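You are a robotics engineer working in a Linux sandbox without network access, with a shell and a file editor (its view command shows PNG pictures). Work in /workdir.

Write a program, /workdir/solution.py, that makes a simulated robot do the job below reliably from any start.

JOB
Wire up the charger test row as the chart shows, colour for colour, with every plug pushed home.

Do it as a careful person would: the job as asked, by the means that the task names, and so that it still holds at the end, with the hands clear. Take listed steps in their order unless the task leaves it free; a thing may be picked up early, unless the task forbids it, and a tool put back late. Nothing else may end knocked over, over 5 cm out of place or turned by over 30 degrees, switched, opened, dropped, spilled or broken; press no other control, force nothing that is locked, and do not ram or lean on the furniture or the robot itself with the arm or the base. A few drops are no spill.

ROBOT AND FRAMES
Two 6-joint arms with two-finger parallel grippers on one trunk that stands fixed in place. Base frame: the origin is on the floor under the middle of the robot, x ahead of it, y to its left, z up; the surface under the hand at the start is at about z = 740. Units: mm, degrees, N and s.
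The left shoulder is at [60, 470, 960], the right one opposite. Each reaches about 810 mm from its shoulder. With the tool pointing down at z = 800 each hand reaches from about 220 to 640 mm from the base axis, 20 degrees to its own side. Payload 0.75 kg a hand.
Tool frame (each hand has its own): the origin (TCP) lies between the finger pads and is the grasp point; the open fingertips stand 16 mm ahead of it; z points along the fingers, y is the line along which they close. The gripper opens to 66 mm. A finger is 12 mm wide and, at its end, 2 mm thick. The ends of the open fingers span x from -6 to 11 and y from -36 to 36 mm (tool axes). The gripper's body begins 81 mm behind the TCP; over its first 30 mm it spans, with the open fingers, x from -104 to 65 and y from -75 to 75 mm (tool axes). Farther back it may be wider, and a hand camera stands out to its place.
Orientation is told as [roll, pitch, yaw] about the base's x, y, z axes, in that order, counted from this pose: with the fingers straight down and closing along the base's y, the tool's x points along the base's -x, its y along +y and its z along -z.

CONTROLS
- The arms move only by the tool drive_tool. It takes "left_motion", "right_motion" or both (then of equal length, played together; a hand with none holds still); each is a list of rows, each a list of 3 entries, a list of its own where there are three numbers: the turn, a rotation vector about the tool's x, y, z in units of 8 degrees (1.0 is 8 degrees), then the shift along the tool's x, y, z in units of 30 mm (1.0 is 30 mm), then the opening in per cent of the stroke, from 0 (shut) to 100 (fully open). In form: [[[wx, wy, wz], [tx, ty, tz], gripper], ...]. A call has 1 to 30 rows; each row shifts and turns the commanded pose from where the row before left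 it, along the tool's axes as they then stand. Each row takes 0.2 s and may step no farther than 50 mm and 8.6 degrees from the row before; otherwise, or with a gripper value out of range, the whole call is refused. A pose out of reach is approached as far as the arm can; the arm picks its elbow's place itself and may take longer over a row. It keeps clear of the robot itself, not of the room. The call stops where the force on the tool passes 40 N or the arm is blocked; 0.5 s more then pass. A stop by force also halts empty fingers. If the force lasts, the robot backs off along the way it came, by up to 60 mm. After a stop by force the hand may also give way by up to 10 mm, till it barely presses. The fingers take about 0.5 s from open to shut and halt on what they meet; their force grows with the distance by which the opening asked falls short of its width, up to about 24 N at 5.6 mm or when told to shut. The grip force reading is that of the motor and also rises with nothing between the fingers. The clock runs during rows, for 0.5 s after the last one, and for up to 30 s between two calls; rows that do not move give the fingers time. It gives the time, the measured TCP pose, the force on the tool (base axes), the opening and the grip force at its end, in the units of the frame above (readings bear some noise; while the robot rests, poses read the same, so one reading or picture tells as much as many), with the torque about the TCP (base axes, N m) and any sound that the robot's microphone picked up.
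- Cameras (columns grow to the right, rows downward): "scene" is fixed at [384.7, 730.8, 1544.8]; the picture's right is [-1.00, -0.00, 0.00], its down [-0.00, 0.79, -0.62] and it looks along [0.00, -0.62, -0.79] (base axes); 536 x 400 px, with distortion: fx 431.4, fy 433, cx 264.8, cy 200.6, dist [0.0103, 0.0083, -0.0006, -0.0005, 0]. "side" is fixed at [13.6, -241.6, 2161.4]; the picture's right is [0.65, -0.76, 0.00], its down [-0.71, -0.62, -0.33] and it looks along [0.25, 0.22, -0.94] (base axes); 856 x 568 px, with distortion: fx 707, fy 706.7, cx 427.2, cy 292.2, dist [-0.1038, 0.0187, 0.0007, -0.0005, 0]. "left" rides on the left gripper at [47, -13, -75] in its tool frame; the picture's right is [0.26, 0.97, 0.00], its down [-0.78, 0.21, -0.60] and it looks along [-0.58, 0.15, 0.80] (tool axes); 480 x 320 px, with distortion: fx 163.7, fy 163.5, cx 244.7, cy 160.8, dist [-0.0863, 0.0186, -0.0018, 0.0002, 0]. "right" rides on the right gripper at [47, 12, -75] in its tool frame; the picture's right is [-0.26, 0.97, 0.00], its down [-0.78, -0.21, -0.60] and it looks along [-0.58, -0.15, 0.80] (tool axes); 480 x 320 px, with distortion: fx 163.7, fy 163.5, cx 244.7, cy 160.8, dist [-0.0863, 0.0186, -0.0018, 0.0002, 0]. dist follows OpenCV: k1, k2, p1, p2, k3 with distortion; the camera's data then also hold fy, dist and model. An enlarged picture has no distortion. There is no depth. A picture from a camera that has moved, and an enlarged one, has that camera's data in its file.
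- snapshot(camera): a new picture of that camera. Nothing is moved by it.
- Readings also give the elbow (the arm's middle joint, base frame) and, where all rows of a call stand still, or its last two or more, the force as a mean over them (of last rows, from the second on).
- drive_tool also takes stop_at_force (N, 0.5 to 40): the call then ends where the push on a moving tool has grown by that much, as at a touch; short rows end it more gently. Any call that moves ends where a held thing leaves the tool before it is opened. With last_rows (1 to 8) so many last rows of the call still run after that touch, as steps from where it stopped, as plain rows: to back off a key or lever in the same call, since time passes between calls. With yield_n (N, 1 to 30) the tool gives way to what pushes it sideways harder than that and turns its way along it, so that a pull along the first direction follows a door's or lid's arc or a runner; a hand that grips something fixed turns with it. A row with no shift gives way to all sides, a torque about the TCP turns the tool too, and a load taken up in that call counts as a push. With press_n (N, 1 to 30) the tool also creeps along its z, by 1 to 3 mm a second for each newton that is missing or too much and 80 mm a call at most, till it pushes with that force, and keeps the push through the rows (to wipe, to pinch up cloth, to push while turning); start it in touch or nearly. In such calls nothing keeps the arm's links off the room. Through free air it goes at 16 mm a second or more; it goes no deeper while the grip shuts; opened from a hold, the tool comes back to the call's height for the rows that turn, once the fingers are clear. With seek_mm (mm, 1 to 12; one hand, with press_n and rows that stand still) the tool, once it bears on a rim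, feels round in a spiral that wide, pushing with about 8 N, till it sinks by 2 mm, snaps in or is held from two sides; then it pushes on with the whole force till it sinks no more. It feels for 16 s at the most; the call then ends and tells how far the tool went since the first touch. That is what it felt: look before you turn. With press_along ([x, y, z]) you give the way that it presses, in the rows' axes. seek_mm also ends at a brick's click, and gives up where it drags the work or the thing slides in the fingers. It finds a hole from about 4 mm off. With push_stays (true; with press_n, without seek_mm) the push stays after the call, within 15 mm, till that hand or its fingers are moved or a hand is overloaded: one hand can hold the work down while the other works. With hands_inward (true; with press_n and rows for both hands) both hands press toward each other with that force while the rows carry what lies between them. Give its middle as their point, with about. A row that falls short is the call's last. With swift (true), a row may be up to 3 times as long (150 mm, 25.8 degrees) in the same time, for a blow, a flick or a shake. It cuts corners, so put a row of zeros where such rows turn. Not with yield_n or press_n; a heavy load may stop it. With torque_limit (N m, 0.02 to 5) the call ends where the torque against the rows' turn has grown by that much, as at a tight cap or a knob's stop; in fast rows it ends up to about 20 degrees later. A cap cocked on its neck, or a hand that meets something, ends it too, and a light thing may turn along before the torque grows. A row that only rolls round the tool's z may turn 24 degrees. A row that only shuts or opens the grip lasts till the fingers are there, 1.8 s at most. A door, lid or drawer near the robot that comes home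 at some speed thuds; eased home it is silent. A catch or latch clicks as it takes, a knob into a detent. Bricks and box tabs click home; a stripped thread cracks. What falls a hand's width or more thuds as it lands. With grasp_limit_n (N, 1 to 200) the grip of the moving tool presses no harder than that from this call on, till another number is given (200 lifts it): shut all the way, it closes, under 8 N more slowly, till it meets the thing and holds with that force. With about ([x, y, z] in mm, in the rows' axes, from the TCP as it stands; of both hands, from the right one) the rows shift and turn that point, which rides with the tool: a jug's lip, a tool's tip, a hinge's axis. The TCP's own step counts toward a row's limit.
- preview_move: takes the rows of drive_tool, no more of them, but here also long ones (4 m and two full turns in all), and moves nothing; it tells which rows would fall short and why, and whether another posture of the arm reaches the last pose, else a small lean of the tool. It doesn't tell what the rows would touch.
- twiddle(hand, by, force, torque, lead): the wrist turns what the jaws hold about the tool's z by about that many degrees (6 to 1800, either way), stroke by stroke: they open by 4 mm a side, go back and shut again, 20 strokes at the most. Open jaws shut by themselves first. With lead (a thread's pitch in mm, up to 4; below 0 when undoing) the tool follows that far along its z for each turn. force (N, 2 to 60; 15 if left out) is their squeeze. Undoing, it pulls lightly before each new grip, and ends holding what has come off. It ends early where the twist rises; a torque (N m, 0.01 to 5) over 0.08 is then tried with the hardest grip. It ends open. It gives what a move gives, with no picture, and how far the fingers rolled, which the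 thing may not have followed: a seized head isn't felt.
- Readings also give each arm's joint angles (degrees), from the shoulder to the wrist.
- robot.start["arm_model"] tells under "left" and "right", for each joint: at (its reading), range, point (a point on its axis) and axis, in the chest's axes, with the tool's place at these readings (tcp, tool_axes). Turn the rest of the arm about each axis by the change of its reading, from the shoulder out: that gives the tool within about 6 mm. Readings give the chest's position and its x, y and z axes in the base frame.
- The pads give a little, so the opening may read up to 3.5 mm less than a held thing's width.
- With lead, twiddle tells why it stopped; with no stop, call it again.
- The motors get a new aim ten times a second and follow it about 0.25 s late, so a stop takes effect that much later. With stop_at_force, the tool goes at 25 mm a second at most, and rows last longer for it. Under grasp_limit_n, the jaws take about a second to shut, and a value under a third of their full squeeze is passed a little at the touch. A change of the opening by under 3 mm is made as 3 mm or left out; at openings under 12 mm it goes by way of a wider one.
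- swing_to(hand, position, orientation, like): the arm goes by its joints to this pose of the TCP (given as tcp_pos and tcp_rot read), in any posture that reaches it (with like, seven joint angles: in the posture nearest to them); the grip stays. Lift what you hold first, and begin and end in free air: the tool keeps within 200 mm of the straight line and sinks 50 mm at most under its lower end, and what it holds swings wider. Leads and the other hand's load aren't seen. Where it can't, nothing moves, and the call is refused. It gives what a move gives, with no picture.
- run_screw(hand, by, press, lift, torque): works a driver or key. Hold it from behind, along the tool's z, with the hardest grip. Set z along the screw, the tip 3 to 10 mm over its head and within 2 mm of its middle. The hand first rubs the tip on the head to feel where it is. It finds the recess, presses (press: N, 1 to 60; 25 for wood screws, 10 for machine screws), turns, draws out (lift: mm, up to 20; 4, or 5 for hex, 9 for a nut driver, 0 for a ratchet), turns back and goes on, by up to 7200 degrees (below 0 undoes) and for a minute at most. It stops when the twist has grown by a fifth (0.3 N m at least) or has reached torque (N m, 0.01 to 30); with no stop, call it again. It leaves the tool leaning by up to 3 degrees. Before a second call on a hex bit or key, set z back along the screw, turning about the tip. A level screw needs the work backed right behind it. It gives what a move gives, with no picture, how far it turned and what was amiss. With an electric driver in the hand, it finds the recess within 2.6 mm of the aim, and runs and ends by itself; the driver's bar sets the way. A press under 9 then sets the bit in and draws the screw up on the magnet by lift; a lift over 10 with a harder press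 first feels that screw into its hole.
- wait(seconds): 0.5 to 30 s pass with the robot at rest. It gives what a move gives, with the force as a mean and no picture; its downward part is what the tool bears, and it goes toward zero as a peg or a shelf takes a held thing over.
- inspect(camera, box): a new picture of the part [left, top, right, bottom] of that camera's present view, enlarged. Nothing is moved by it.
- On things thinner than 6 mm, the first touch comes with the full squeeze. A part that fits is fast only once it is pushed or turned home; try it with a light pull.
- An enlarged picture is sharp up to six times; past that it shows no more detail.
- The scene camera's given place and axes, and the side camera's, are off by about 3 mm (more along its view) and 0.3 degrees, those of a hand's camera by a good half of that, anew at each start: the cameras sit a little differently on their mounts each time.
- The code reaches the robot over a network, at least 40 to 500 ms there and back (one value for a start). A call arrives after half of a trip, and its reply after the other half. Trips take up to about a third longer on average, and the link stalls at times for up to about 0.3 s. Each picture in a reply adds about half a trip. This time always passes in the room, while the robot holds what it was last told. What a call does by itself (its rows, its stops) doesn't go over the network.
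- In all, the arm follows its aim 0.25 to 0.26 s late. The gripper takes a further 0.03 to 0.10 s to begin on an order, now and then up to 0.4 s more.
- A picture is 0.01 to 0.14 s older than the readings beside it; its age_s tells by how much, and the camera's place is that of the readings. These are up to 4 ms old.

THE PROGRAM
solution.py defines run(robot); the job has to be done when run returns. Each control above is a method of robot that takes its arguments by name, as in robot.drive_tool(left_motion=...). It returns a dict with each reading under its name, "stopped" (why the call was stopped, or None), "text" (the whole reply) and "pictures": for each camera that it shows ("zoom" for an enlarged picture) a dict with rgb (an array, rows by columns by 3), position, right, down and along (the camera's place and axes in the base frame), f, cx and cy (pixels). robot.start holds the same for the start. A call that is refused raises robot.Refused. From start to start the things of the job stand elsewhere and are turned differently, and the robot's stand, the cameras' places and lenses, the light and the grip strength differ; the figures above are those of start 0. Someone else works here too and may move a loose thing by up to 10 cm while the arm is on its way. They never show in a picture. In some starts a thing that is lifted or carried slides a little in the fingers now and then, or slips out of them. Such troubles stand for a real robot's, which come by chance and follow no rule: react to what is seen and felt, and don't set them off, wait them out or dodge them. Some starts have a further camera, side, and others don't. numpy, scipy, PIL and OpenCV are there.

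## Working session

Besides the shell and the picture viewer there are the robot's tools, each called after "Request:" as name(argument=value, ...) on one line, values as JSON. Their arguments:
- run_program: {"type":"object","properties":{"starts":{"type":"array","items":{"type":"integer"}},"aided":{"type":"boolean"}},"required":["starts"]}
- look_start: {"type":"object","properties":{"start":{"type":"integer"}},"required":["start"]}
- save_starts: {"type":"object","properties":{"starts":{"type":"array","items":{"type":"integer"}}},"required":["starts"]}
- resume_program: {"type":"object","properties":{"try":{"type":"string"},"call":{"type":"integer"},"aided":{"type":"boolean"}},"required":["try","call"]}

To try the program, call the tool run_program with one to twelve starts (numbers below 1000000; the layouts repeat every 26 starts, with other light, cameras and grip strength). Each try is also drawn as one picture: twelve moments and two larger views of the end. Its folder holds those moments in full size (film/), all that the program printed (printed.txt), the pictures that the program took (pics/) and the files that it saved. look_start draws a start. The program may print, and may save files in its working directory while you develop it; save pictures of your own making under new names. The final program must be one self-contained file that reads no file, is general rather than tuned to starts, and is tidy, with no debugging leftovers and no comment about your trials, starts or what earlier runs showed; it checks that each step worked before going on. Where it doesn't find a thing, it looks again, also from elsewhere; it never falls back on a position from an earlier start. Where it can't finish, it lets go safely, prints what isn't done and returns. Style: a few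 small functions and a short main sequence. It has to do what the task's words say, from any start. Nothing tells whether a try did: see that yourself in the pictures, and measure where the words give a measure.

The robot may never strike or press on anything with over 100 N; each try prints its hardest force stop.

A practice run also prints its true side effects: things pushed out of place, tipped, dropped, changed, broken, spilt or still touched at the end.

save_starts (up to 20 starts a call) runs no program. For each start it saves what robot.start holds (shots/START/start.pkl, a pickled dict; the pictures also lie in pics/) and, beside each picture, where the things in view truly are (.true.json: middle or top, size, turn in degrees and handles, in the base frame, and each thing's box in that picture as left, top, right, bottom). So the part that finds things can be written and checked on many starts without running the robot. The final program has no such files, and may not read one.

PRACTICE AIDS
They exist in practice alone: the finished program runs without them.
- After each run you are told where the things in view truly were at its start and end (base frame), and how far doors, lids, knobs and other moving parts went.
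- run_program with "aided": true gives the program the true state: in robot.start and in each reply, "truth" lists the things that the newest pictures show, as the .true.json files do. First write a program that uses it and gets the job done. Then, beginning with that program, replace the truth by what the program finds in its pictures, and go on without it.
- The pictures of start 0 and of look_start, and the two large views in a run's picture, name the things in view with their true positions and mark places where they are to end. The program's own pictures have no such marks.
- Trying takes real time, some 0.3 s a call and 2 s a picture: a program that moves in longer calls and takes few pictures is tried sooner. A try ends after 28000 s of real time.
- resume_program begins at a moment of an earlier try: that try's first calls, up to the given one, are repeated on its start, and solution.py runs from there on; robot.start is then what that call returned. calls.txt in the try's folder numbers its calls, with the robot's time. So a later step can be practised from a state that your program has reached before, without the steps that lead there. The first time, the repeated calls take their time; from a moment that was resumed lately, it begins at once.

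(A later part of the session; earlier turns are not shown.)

```bash
cd /workdir && cat src/job.py
```

```text
# ---------------------------------------------------------------- planning

Way = namedtuple('Way', 'cost kind arm held')       # held is the plug's pose in the tool's frame
NO_WAY = Way(np.inf, None, None, None)


def cheapest(ways):
    return min([NO_WAY, *ways], key=lambda way: way.cost)


def jaws(colour):
    """The opening with which the fingers come down around a plug."""
    return 2 * half_size(colour)[1] + 11


@lru_cache
def hold(tilt, roll=0, along=-1, depth=5.5, yaw=0):
    """A plug's pose in the tool's frame: the hand leans back by tilt and aside by roll,
    and its fingertips reach depth below the plug's axis."""
    axes = euler(roll, -tilt, yaw) @ FINGERS_DOWN if not roll else euler(roll, 0, yaw) @ euler(0, -tilt, 0) @ FINGERS_DOWN
    lowest = (corners((-6.2, -12, 16.3), (6.2, 12, 16.3)) @ axes.T)[:, 2].min()
    return inverse(pose(along * X - axes[:, 2] * (lowest + depth) / axes[2, 2], axes))


def squared(held):
    """A held plug's pose once the pads have set it parallel to themselves."""
    side = np.sign(held[1, 1]) * Y
    ahead = unit(held[:3, 0] * [1, 0, 1])
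    return pose(held[:3, 3], np.transpose([ahead, side, np.cross(ahead, side)]))


class Cell:
    """The robot and what is known of its workplace."""

    def __init__(self, robot, row):
        self.calibration = Calibration(row)
        self.arms = [Arm(robot, side, self.calibration) for side in ('left', 'right')]
        self.bench = Bench()
        self.wired = set()
        self.tries = Counter()
        self.active = None

    @property
    def row(self):
        return self.arms[0].errors[0]

    @property
    def obstacles(self):
        return BOXES + [(socket - np.array([42, 9, 7]), socket + np.array([0, 9, 7])) for socket in self.wired]

    def open_sockets(self, colour):
        return [socket for socket in CHART[colour] if socket not in self.wired]

    def room(self, T, opening):
        """The gap between the hand at a pose and the fixed things."""
        points = apply(T, hand_points(opening))
        low = points[points[:, 2] < 100]
        near = low[low[:, 0] > -60]
        return min(gap_to(apply(self.row, low), *STAND), points[hand_points(opening)[:, 2] < -10, 2].min() - 6,
                   *(gap_to(near, *box) for box in self.obstacles))

    def effort(self, arm, T, opening, margin=4.0):
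        """The cost of bringing a hand down to a pose: infinite if it can't get there."""
        cost = arm.strain(T) + 0.3 * arm.strain(raised(T, 70))
        room = self.room(T, opening) if cost < np.inf else 0
        return cost + max(0, margin + 4 - room) / 6 if room > margin else np.inf

    def park(self, arm):
        side = 1 if arm.side == 'left' else -1
        arm.travel(inverse(self.row) @ pose([330, side * 440, BENCH_HEIGHT + 240], FINGERS_DOWN))

    def use(self, arm):
        """Give one arm the room over the bench."""
        if self.active not in (None, arm):
            self.park(self.active)
        self.active = arm
        return arm


def best_roll(cell, arm, held, colour, socket):
    """Cost and roll of the easiest way to push a held plug into its socket."""
    width = 2 * half_size(colour)[1]
    return min((cell.effort(arm, seated(socket, roll) @ inverse(held), width + 4, margin=0.5) + abs(roll) / 30, roll)
               for roll in ((0,) if colour in USB else (0, -12, 12, -24, 24)))


def insertions(cell, colour, socket):
    """The hands and holds with which a socket can be served, if not far worse than the best."""
    ways = [Way(best_roll(cell, arm, hold(tilt), colour, socket)[0] + abs(tilt - 33) / 25, 'insert', arm, hold(tilt))
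            for arm in cell.arms for tilt in range(20, 51, 5)]
    return [way for way in ways if way.cost < cheapest(ways).cost + 1.2]


def direct_way(cell, colour, plug, ways):
    return cheapest(way._replace(cost=way.cost + 0.5 * cell.effort(way.arm, plug @ inverse(way.held), jaws(colour)))
                    for way in ways)


def staging_way(cell, colour, plug):
    """The easiest grasp of any kind. Among other leads the fingertips stay above their cords."""
    clutter, along = min((cell.bench.clutter(colour, plug, along) + abs(along + 1) / 150, along) for along in (-1, -7, 6))
    depth = 1.5 if clutter > 0.03 else 5.5
    ways = []
    for arm, tilt, roll, yaw in product(cell.arms, (5, 20, 35), (0, -12, 12, -22, 22), (0, 180)):
        held = hold(tilt, roll, along, max(depth, min(5.5, abs(roll) / 4)), yaw)
        cost = cell.effort(arm, plug @ inverse(held), jaws(colour)) + abs(roll) / 15 + yaw / 120 + abs(tilt - 20) / 60
        ways.append(Way(cost, 'stage', arm, held))
    return cheapest(ways)


def raking_way(cell, plug):
    """Shut fingertips between a plug's tail and the boxes or the stand, as near to those as need be."""
    side = 1 if plug[0, 3] > -130 else -1
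    tail = apply(plug, -17 * X)
    ways = []
    for arm, tilt, yaw, beyond in product(cell.arms, (20, 32, 44), (0, -20, 20), (14, 10, 6, 2)):
        T = lying(tail[0] + side * beyond, tail[1], yaw, 3) @ inverse(hold(side * tilt, 0, 0, 3))
        ways.append(Way(cell.effort(arm, T, 0, margin=1.5) + (14 - beyond) / 3 + abs(yaw) / 40, 'rake', arm, inverse(T) @ plug))
    return cheapest(ways)


def plan(cell, colour, plug, socket):
    way = NO_WAY
    if cell.bench.clutter(colour, plug) < 0.04 + 0.02 * cell.tries[socket]:
        way = direct_way(cell, colour, plug, insertions(cell, colour, socket))
    way = way if way.kind else staging_way(cell, colour, plug)
    return way if way.kind else raking_way(cell, plug)


def staging_spot(cell, arm, held, colour, plug, socket):
    """A free place within the lead's reach from which the plug can go straight to its socket."""
    places = np.array(list(product(range(-260, -90, 20), range(-440, 441, 20), range(-90, 91, 30))), float)
    crowd = cell.bench.shares(cell.bench.foreign(colour), places, np.linspace(-24, 28, 14), np.linspace(-30, 30, 16))
    costs = (25 * crowd + np.linalg.norm(places[:, :2] - plug[:2, 3], axis=1) / 200
             + np.linalg.norm(places[:, :2] - socket[:2], axis=1) / 300
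             + abs(wrapped(places[:, 2] - heading(plug))) / 120 + abs(places[:, 2]) / 200)
    for end in set(CHART[colour]) & cell.wired:
        leash = max(distance(end, plug[:3, 3]) - 20, distance(end, socket) + 90)
        costs[np.linalg.norm(places[:, :2] - end[:2], axis=1) > leash] += 100
    ways = insertions(cell, colour, socket)
    for x, y, yaw in places[np.argsort(costs)[:1500]]:
        spot = lying(x, y, yaw)
        if cell.effort(arm, spot @ inverse(held), jaws(colour), margin=8) < 1.5 and all(
                direct_way(cell, colour, lying(x, y, yaw + off), ways).cost < cheapest(ways).cost + 1.5 for off in (-20, 20)):
            return spot
    return lying(np.clip(plug[0, 3], -220, -120), plug[1, 3], heading(plug))


def next_plug(cell):
    """The colour, plug and socket to go on with. Begun leads, free plugs and those near the row go first."""
    options = []
    for colour in LEADS:
        sockets = cell.open_sockets(colour)
        plugs = find_plugs(cell, colour) if sockets else []
        for plug in plugs:
            others = [other[1, 3] for other in plugs if other is not plug]
            is_left = plug[1, 3] > np.mean(others) if others else plug[1, 0] > 0
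            socket = sockets[0 if is_left else -1]
            cost = (15 * cell.bench.clutter(colour, plug) - plug[0, 3] / 100 + distance(plug[:3, 3], socket) / 500
                    + 3 * len(sockets) + 0.7 * (colour in USB) + 1.5 * max(0, cell.tries[socket] - 2))
            if cell.tries[socket] < MOST_TRIES:
                options.append((cost, colour, plug, socket))
    return min(options, key=lambda option: option[0])[1:] if options else None


# ---------------------------------------------------------------- looking

def locate_row(robot):
    """The row's pose in the base frame, from the fixed camera that shows it best."""
    found = []
    for camera in ('scene', 'side'):
        if camera in robot.start['pictures'] and not any(score > 1.0 for score, _ in found):
            height, width = robot.start['pictures'][camera]['rgb'].shape[:2]
            found.append(find_row(View(robot.inspect(camera=camera, box=[0, 0, width, height])['pictures']['zoom'])))
    log('row', [(f[0], pp(f[1])) for f in found])  #D
    return max(found, key=lambda match: match[0])[1]


def calibrate(cell):
    """Show each hand's camera the row from several sides."""
    for arm in cell.arms:
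        cell.park(arm)
    for arm, side in zip(cell.arms, (1, -1)):
        sound = 0
        for x, y, tilt, yaw in ((-110, 280, 5, 0), (-110, 170, 30, -20), (-120, 330, 25, -60), (-130, 220, 20, 50),
                                (-150, 250, 15, 20), (-140, 360, 10, -30), (-160, 140, 25, 0)):
            T = pose([x, side * y, 125], euler(0, -tilt, side * yaw) @ FINGERS_DOWN)
            if sound < 4 and arm.strain(T) < np.inf:
                cell.use(arm).travel(T)
                view = arm.look(balance=True)
                fit = cell.calibration.update(arm, view, span=(7, 3, 2, 2)[sound])
                sound += fit is not None
                log('cal', arm.side, fit and (fit.found, round(fit.share, 2)), arm.errors[1], pp(cell.row))  #D


def overlook(cell, point, zoom):
    """A picture of a point from high above, by the hand that gets there more easily."""
    views = []
    for arm, back, aside, tilt in product(cell.arms, (0, 60, 120), (0, 80), (0, 15)):
        camera = np.array([point[0] - 70 - back, point[1] + (aside if arm.side == 'left' else -aside), 290])
        axes = euler(0, -tilt, 0) @ FINGERS_DOWN
        T = pose(camera - axes @ arm.camera[:3, 3], axes)
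        views.append((arm.strain(T) + (back + aside) / 100 + tilt / 10 + 0.3 * (arm is not cell.active), arm, T))
    _, arm, T = min(views, key=lambda view: view[0])
    cell.use(arm).travel(T)
    if arm.grip < 66:
        arm.set_grip(66)
    view = arm.look(point, zoom, balance=True)
    cell.calibration.update(arm, view)
    return view


POSTS = [np.array([x, y, 0.0]) for y in (390, 130, -130, -390) for x in (-70, -230)]


def survey(cell, posts):
    for post in posts:
        view = overlook(cell, post, 1.4)
        cell.bench.paint(view, cell.row, cell.obstacles)
        show(view, 'survey', row=True)  #D


def find_plugs(cell, colour):
    """The loose plugs of a colour. If the map has none, look over the bench, nearest places first."""
    middle = np.mean(CHART[colour], axis=0)
    for post in sorted(POSTS, key=lambda post: distance(post, middle)):
        if cell.bench.plugs(colour) or cell.tries[colour] >= MOST_TRIES * 2:
            break
        cell.tries[colour] += 1
        survey(cell, [post])
    return cell.bench.plugs(colour)


def sight_plug(arm, view, colour, plug, reach):
    """A lying plug's level pose as its outline in a view gives it, or None."""
    fit = fit_plug(view, colour, inverse(view.pose) @ plug, spread([reach, reach, 2], [5, 5, 2 * reach]), reach)
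    seen = view.pose @ fit.pose
    log('  sight', colour, pp(seen), fit.found, round(fit.share, 2), 'moved', seen[:3, 3] - plug[:3, 3])  #D
    show(view, 'sight_' + colour, plug=(colour, fit.pose))  #D
    return lying(*seen[:2, 3], heading(seen), max(seen[2, 3], 4)) if fit.found > 12 and fit.share > 0.45 else None


def examine(cell, way, colour, plug):
    """Look at a plug from close above. Gives its pose, or None if it is no longer there."""
    arm = cell.use(way.arm)
    arm.grip = jaws(colour)
    arm.travel(raised(plug @ inverse(way.held), 75))
    view = arm.look(plug[:3, 3], 2.2, balance=True)
    cell.bench.paint(view, cell.row, cell.obstacles)
    near = [other for other in cell.bench.plugs(colour) if distance(other[:3, 3], plug[:3, 3]) < 25]
    if not near:
        show(view, 'gone_' + colour)  #D
        return None
    seen = sight_plug(arm, view, colour, near[0], 5)
    return near[0] if seen is None else seen


def sight_held(arm, colour, held, slack):
    """A picture of the plug in the fingers, and its pose there: None if it is not as it should be."""
    view = arm.look((arm.tool @ held)[:3, 3] + 8 * X, 4)
    fit = fit_plug(view, colour, inverse(arm.camera) @ squared(held), spread([slack, 1.5, slack], [1, 2 * slack, 1]), slack)
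    view.hide(apply(fit.pose, corners(-half_size(colour), half_size(colour))), 2)
    log('  held', colour, pp(arm.camera @ fit.pose), fit.found, round(fit.share, 2), 'moved', between(held, arm.camera @ fit.pose) * [1, 1, 1, 57, 57, 57])  #D
    view.plug = (colour, fit.pose)  #D
    return view, arm.camera @ fit.pose if fit.found >= 8 and fit.share > 0.35 else None


# ---------------------------------------------------------------- handling

def lower(glide, give=1.0):
    """Bring a gliding hand down onto its target. Gives how far above that it ends."""
    for _ in range(10):
        error = glide.error
        if error[2] < give and np.hypot(*error[:2]) < 1.5 or glide.push[2] < -8:
            break
        glide.step(-error * [1, 1, min(1, max(3, 0.55 * error[2]) / max(error[2], 1e-6))], gain=0.5)
    log('  lowered', glide.error, glide.push)  #D
    return glide.error[2]


def pick(way, colour, plug):
    """Take a plug and lift it. Gives its pose in the tool's frame, and whether that is sure."""
    arm = way.arm
    arm.grip = jaws(colour)
    glide = Glide(arm, 10 * Z, plug @ inverse(way.held), 24 * Z)
    seen = sight_plug(arm, arm.look(plug[:3, 3], 3.5), colour, plug, 3)
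    plug = plug if seen is None else seen
    glide.head_for(plug @ inverse(way.held))
    if lower(glide) > 6:
        raise Setback('something is under the fingers')
    arm.set_grip(0)
    log('  opening', arm.opening)  #D
    if arm.opening < 7:
        raise Setback('missed the plug')
    held = squared(inverse(arm.tool) @ plug)
    arm.move(raised(arm.tool, 25), raised(arm.tool, 55) + pose(-20 * plug[:3, 0]) - np.eye(4), pace=15)
    view, seen = sight_held(arm, colour, held, 2.5)
    show(view, 'lifted_' + colour, plug=view.plug)  #D
    sure = seen is not None and -3 < arm.opening - 2 * half_size(colour)[1] < 0.5
    return (seen, True) if sure else (held, False)


def let_go(arm, opening):
    """Take the strain off the hand, open it and lift it away."""
    arm.drive([arm.read], pace=4)
    arm.set_grip(min(66, opening))
    back = moved(arm.tool, np.r_[-20 * Z, np.zeros(3)])
    arm.move(back, raised(back, 45), pace=15)


def lay_down(cell, arm, held, colour, spot):
    log('  lay down', pp(spot))  #D
    lower(Glide(arm, held[:3, 3], raised(spot, 1.5) @ inverse(squared(held)), 14 * Z), give=1.5)
    let_go(arm, jaws(colour))
    view = arm.look(spot[:3, 3], 1.6, balance=True)
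    cell.bench.paint(view, cell.row, cell.obstacles)
    show(view, 'laid_' + colour)  #D


def rake(way, plug):
    """Draw a plug away from the boxes or the stand with the shut fingertips."""
    arm = way.arm
    arm.grip = 0.0
    glide = Glide(arm, 14 * Z, plug @ inverse(way.held), 24 * Z)
    lower(glide)
    out = -X if plug[0, 3] > -130 else X
    for _ in range(7):
        glide.target = glide.target + 10 * out
        glide.step(-glide.error)
    log('  raked', glide.error)  #D
    arm.move(raised(arm.tool, 60), pace=15)


def feed(glide, roll, advance, gain=0.4, slack=0.0):
    """One step toward the socket, on a ramp from below that keeps the socket in the camera's sight."""
    error = glide.error
    error = error + euler(roll, 0, 0) @ Z * np.interp(error[0] + advance, (-16, -5), (5, 0))
    error -= np.clip(error, -slack, slack)
    glide.step(np.r_[advance, -error[1:]], gain)
    log('    g', glide.error, glide.push, glide.arm.reply[glide.arm.side + '_ft_force'], glide.arm.sounds)  #D


def line_up(arm, held, colour, socket, roll, offset):
    """Bring the tip up to the socket, going by a picture of both. Gives the glide and the hold."""
    goal = pose(socket + offset - TIP * X, euler(roll, 0, 0))
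    glide = Glide(arm, apply(held, TIP * X), goal @ inverse(held), euler(roll, 0, 0) @ [-28, 0, -5])
    for _ in range(12):
        feed(glide, roll, 3, gain=0.7)
        if glide.error[0] > -17:
            break
    view, seen = sight_held(arm, colour, held, 1.5)
    if seen is None:
        show(view, 'badheld_' + colour, plug=view.plug)  #D
        raise Setback('the plug has shifted in the fingers')
    fit = fit_edges(view, partial(row_outline, around=socket, radius=9), view.pose, spread(1.2, 0.05), (15, 10, 6, 3, 3), 0.2)
    shift = (fit.pose @ inverse(view.pose)) if fit.found >= 7 else np.eye(4)
    log('  socket', fit.found, round(fit.share, 2), apply(shift, socket) - socket)  #D
    view.pose = fit.pose; show(view, 'socket_' + colour, row=True, plug=view.plug)  #D
    glide.point, glide.target = apply(seen, TIP * X), apply(inverse(shift), socket + offset)
    return glide, seen


def enter(glide, roll):
    """Feed the tip in until it meets resistance. True if that is inside the socket."""
    for _ in range(20):
        depth, off = glide.error[0], np.linalg.norm(glide.error[1:])
        if depth > -1.5 or depth > -3 and off < 0.5:
            break
        feed(glide, roll, 2.2 if depth < -7 else 1.2 if depth < -3 else 0.4)
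    free = glide.push[0]
    for _ in range(12):
        feed(glide, roll, 1.5)
        if glide.push[0] - free > 2 or glide.error[0] > 5:
            break
    log('  entered', glide.error, glide.push[0] - free)  #D
    return glide.error[0] > 2.8


def press_home(glide, roll):
    """Push straight on, ever harder. True once the plug is heard to snap in."""
    arm, free = glide.arm, glide.push[0]
    try:
        while 'snap' not in arm.sounds and glide.push[0] - free < 14 and glide.error[0] < 17:
            feed(glide, roll, 1.5, gain=0.8, slack=0.7)
    except Setback:
        pass
    return 'snap' in arm.sounds


def insert(cell, arm, held, colour, socket):
    """Carry a held plug to its socket and push it home."""
    cost, roll = best_roll(cell, arm, held, colour, socket)
    log('  insert cost', cost, 'roll', roll)  #D
    if cost == np.inf:
        raise Setback('no way to the socket with this hold')
    arm.travel(arm.above(pose(socket - (TIP + 28) * X, euler(roll, 0, 0)) @ inverse(held)), pace=25)
    fit = cell.calibration.update(arm, arm.look())
    log('  cal', fit and (fit.found, round(fit.share, 2)), arm.joints)  #D
    arm.sounds = ''
    for offset in (0 * Z, Z, -Z, Y, -Y, 2 * Z, -2 * Z):
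        glide, seen = line_up(arm, held, colour, socket, roll, 0.9 * offset)
        askew, held = np.degrees(np.linalg.norm(between(held, seen)[3:])), seen
        if askew < 5 and enter(glide, roll) and press_home(glide, roll):
            return let_go(arm, jaws(colour) - 2)
        arm.drive([arm.read], pace=4)
        arm.move(pose(-(12 + max(0, glide.error[0])) * X) @ arm.tool, pace=4)
    raise Setback('the plug does not go in')


def work_on(cell, colour, plug, socket):
    """Bring a plug one step nearer to being home in its socket."""
    way = plan(cell, colour, plug, socket)
    log('JOB', colour, socket, pp(plug), way.kind, way.arm and way.arm.side, round(way.cost, 2), 'try', cell.tries[socket], 't', cell.arms[0].reply['time'], cell.arms[1].reply['time'])  #D
    if way.kind:
        plug = examine(cell, way, colour, plug)
        if plug is None:
            return
        way = plan(cell, colour, plug, socket)
        log('  plan', way.kind, way.arm and way.arm.side, round(way.cost, 2), way.kind and rpyof(inverse(way.held) @ pose(axes=FINGERS_DOWN)), 'clutter', cell.bench.clutter(colour, plug))  #D
    cell.tries[socket] += 1
    if not way.kind:
        return
    arm = cell.use(way.arm)
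    if way.kind == 'rake':
        rake(way, plug)
        cell.bench.paint(arm.look(plug[:3, 3], 1.5), cell.row, cell.obstacles)
        return
    held, sure = pick(way, colour, plug)
    cell.bench.wipe(colour, plug[:3, 3], 45)
    try:
        if way.kind == 'insert' and sure:
            insert(cell, arm, held, colour, socket)
            cell.wired.add(socket)
            log('HOME', colour, socket)  #D
            return
    except Setback as why:
        log('  SETBACK', why)  #D
        if arm.opening < 7:
            raise
    lay_down(cell, arm, held, colour, staging_spot(cell, arm, held, colour, plug, socket))


MOST_TRIES = 10


def run(robot):
    cell = Cell(robot, locate_row(robot))
    calibrate(cell)
    survey(cell, POSTS)
    showmap(cell)  #D
    for _ in range(120):
        job = next_plug(cell)
        if job is None:
            break
        try:
            work_on(cell, *job)
        except Setback as why:
            log('  SETBACK outer', why)  #D
            let_go(cell.active, cell.active.opening + 10)
    for arm in cell.arms:
        cell.park(arm)
    log('END', len(cell.wired), {c: cell.open_sockets(c) for c in LEADS if cell.open_sockets(c)}, 'real', time.time() - T0)  #D
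    final_pictures(robot, cell)  #D
```

Request:
run_program(starts=[25])

```text
start 25: the program ran to its end; ended at 2263 s after 1304 calls; force stops 14, the hardest at 58 N; side effects: none; picture: runs/014_start25/film.png
truly, at the start (base frame, mm): red lead middle [471.0, 219.0, 744.0]; red plug middle [486.0, 381.0, 746.0], turned 0.0 degrees; red plug middle [430.0, 62.0, 746.0], turned 160.0 degrees; yellow lead middle [365.0, -228.0, 743.0]; yellow plug middle [367.0, -60.0, 746.0], turned 0.0 degrees; yellow plug middle [364.0, -396.0, 746.0], turned 179.0 degrees; green lead middle [332.0, 6.0, 742.0]; green plug middle [352.0, 321.0, 746.0], turned -3.0 degrees; green plug middle [313.0, -309.0, 746.0], turned 177.0 degrees; black lead middle [501.0, 6.0, 743.0]; black plug middle [523.0, 203.0, 746.0], turned -7.0 degrees; black plug middle [473.0, -190.0, 746.0], turned 172.0 degrees; blue lead middle [267.0, 38.0, 742.0]; blue plug middle [304.0, 351.0, 746.0], turned -7.0 degrees; blue plug middle [229.0, -275.0, 746.0], turned 173.0 degrees; white lead middle [460.0, 130.0, 743.0]
truly, at the end (base frame, mm): red lead middle [462.0, 264.0, 756.0]; red plug middle [552.0, 319.0, 770.0], turned -96.0 degrees; red plug middle [538.0, 195.0, 774.0], turned -95.0 degrees; yellow lead middle [444.0, 91.0, 756.0]; yellow plug middle [535.0, 155.0, 774.0], turned -96.0 degrees; yellow plug middle [519.0, 4.0, 770.0], turned -99.0 degrees; green lead middle [388.0, -81.0, 751.0]; green plug middle [531.0, 115.0, 774.0], turned -95.0 degrees; green plug middle [486.0, -313.0, 770.0], turned -98.0 degrees; black lead middle [437.0, 190.0, 751.0]; black plug middle [523.0, 327.0, 746.0], turned -64.0 degrees; black plug middle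 [527.0, 75.0, 774.0], turned -95.0 degrees; blue lead middle [402.0, 49.0, 760.0]; blue plug middle [545.0, 265.0, 807.0], turned -94.0 degrees; blue plug middle [501.0, -162.0, 774.0], turned -98.0 degrees; white lead middle [403.0, 80.0, 747.0]
```

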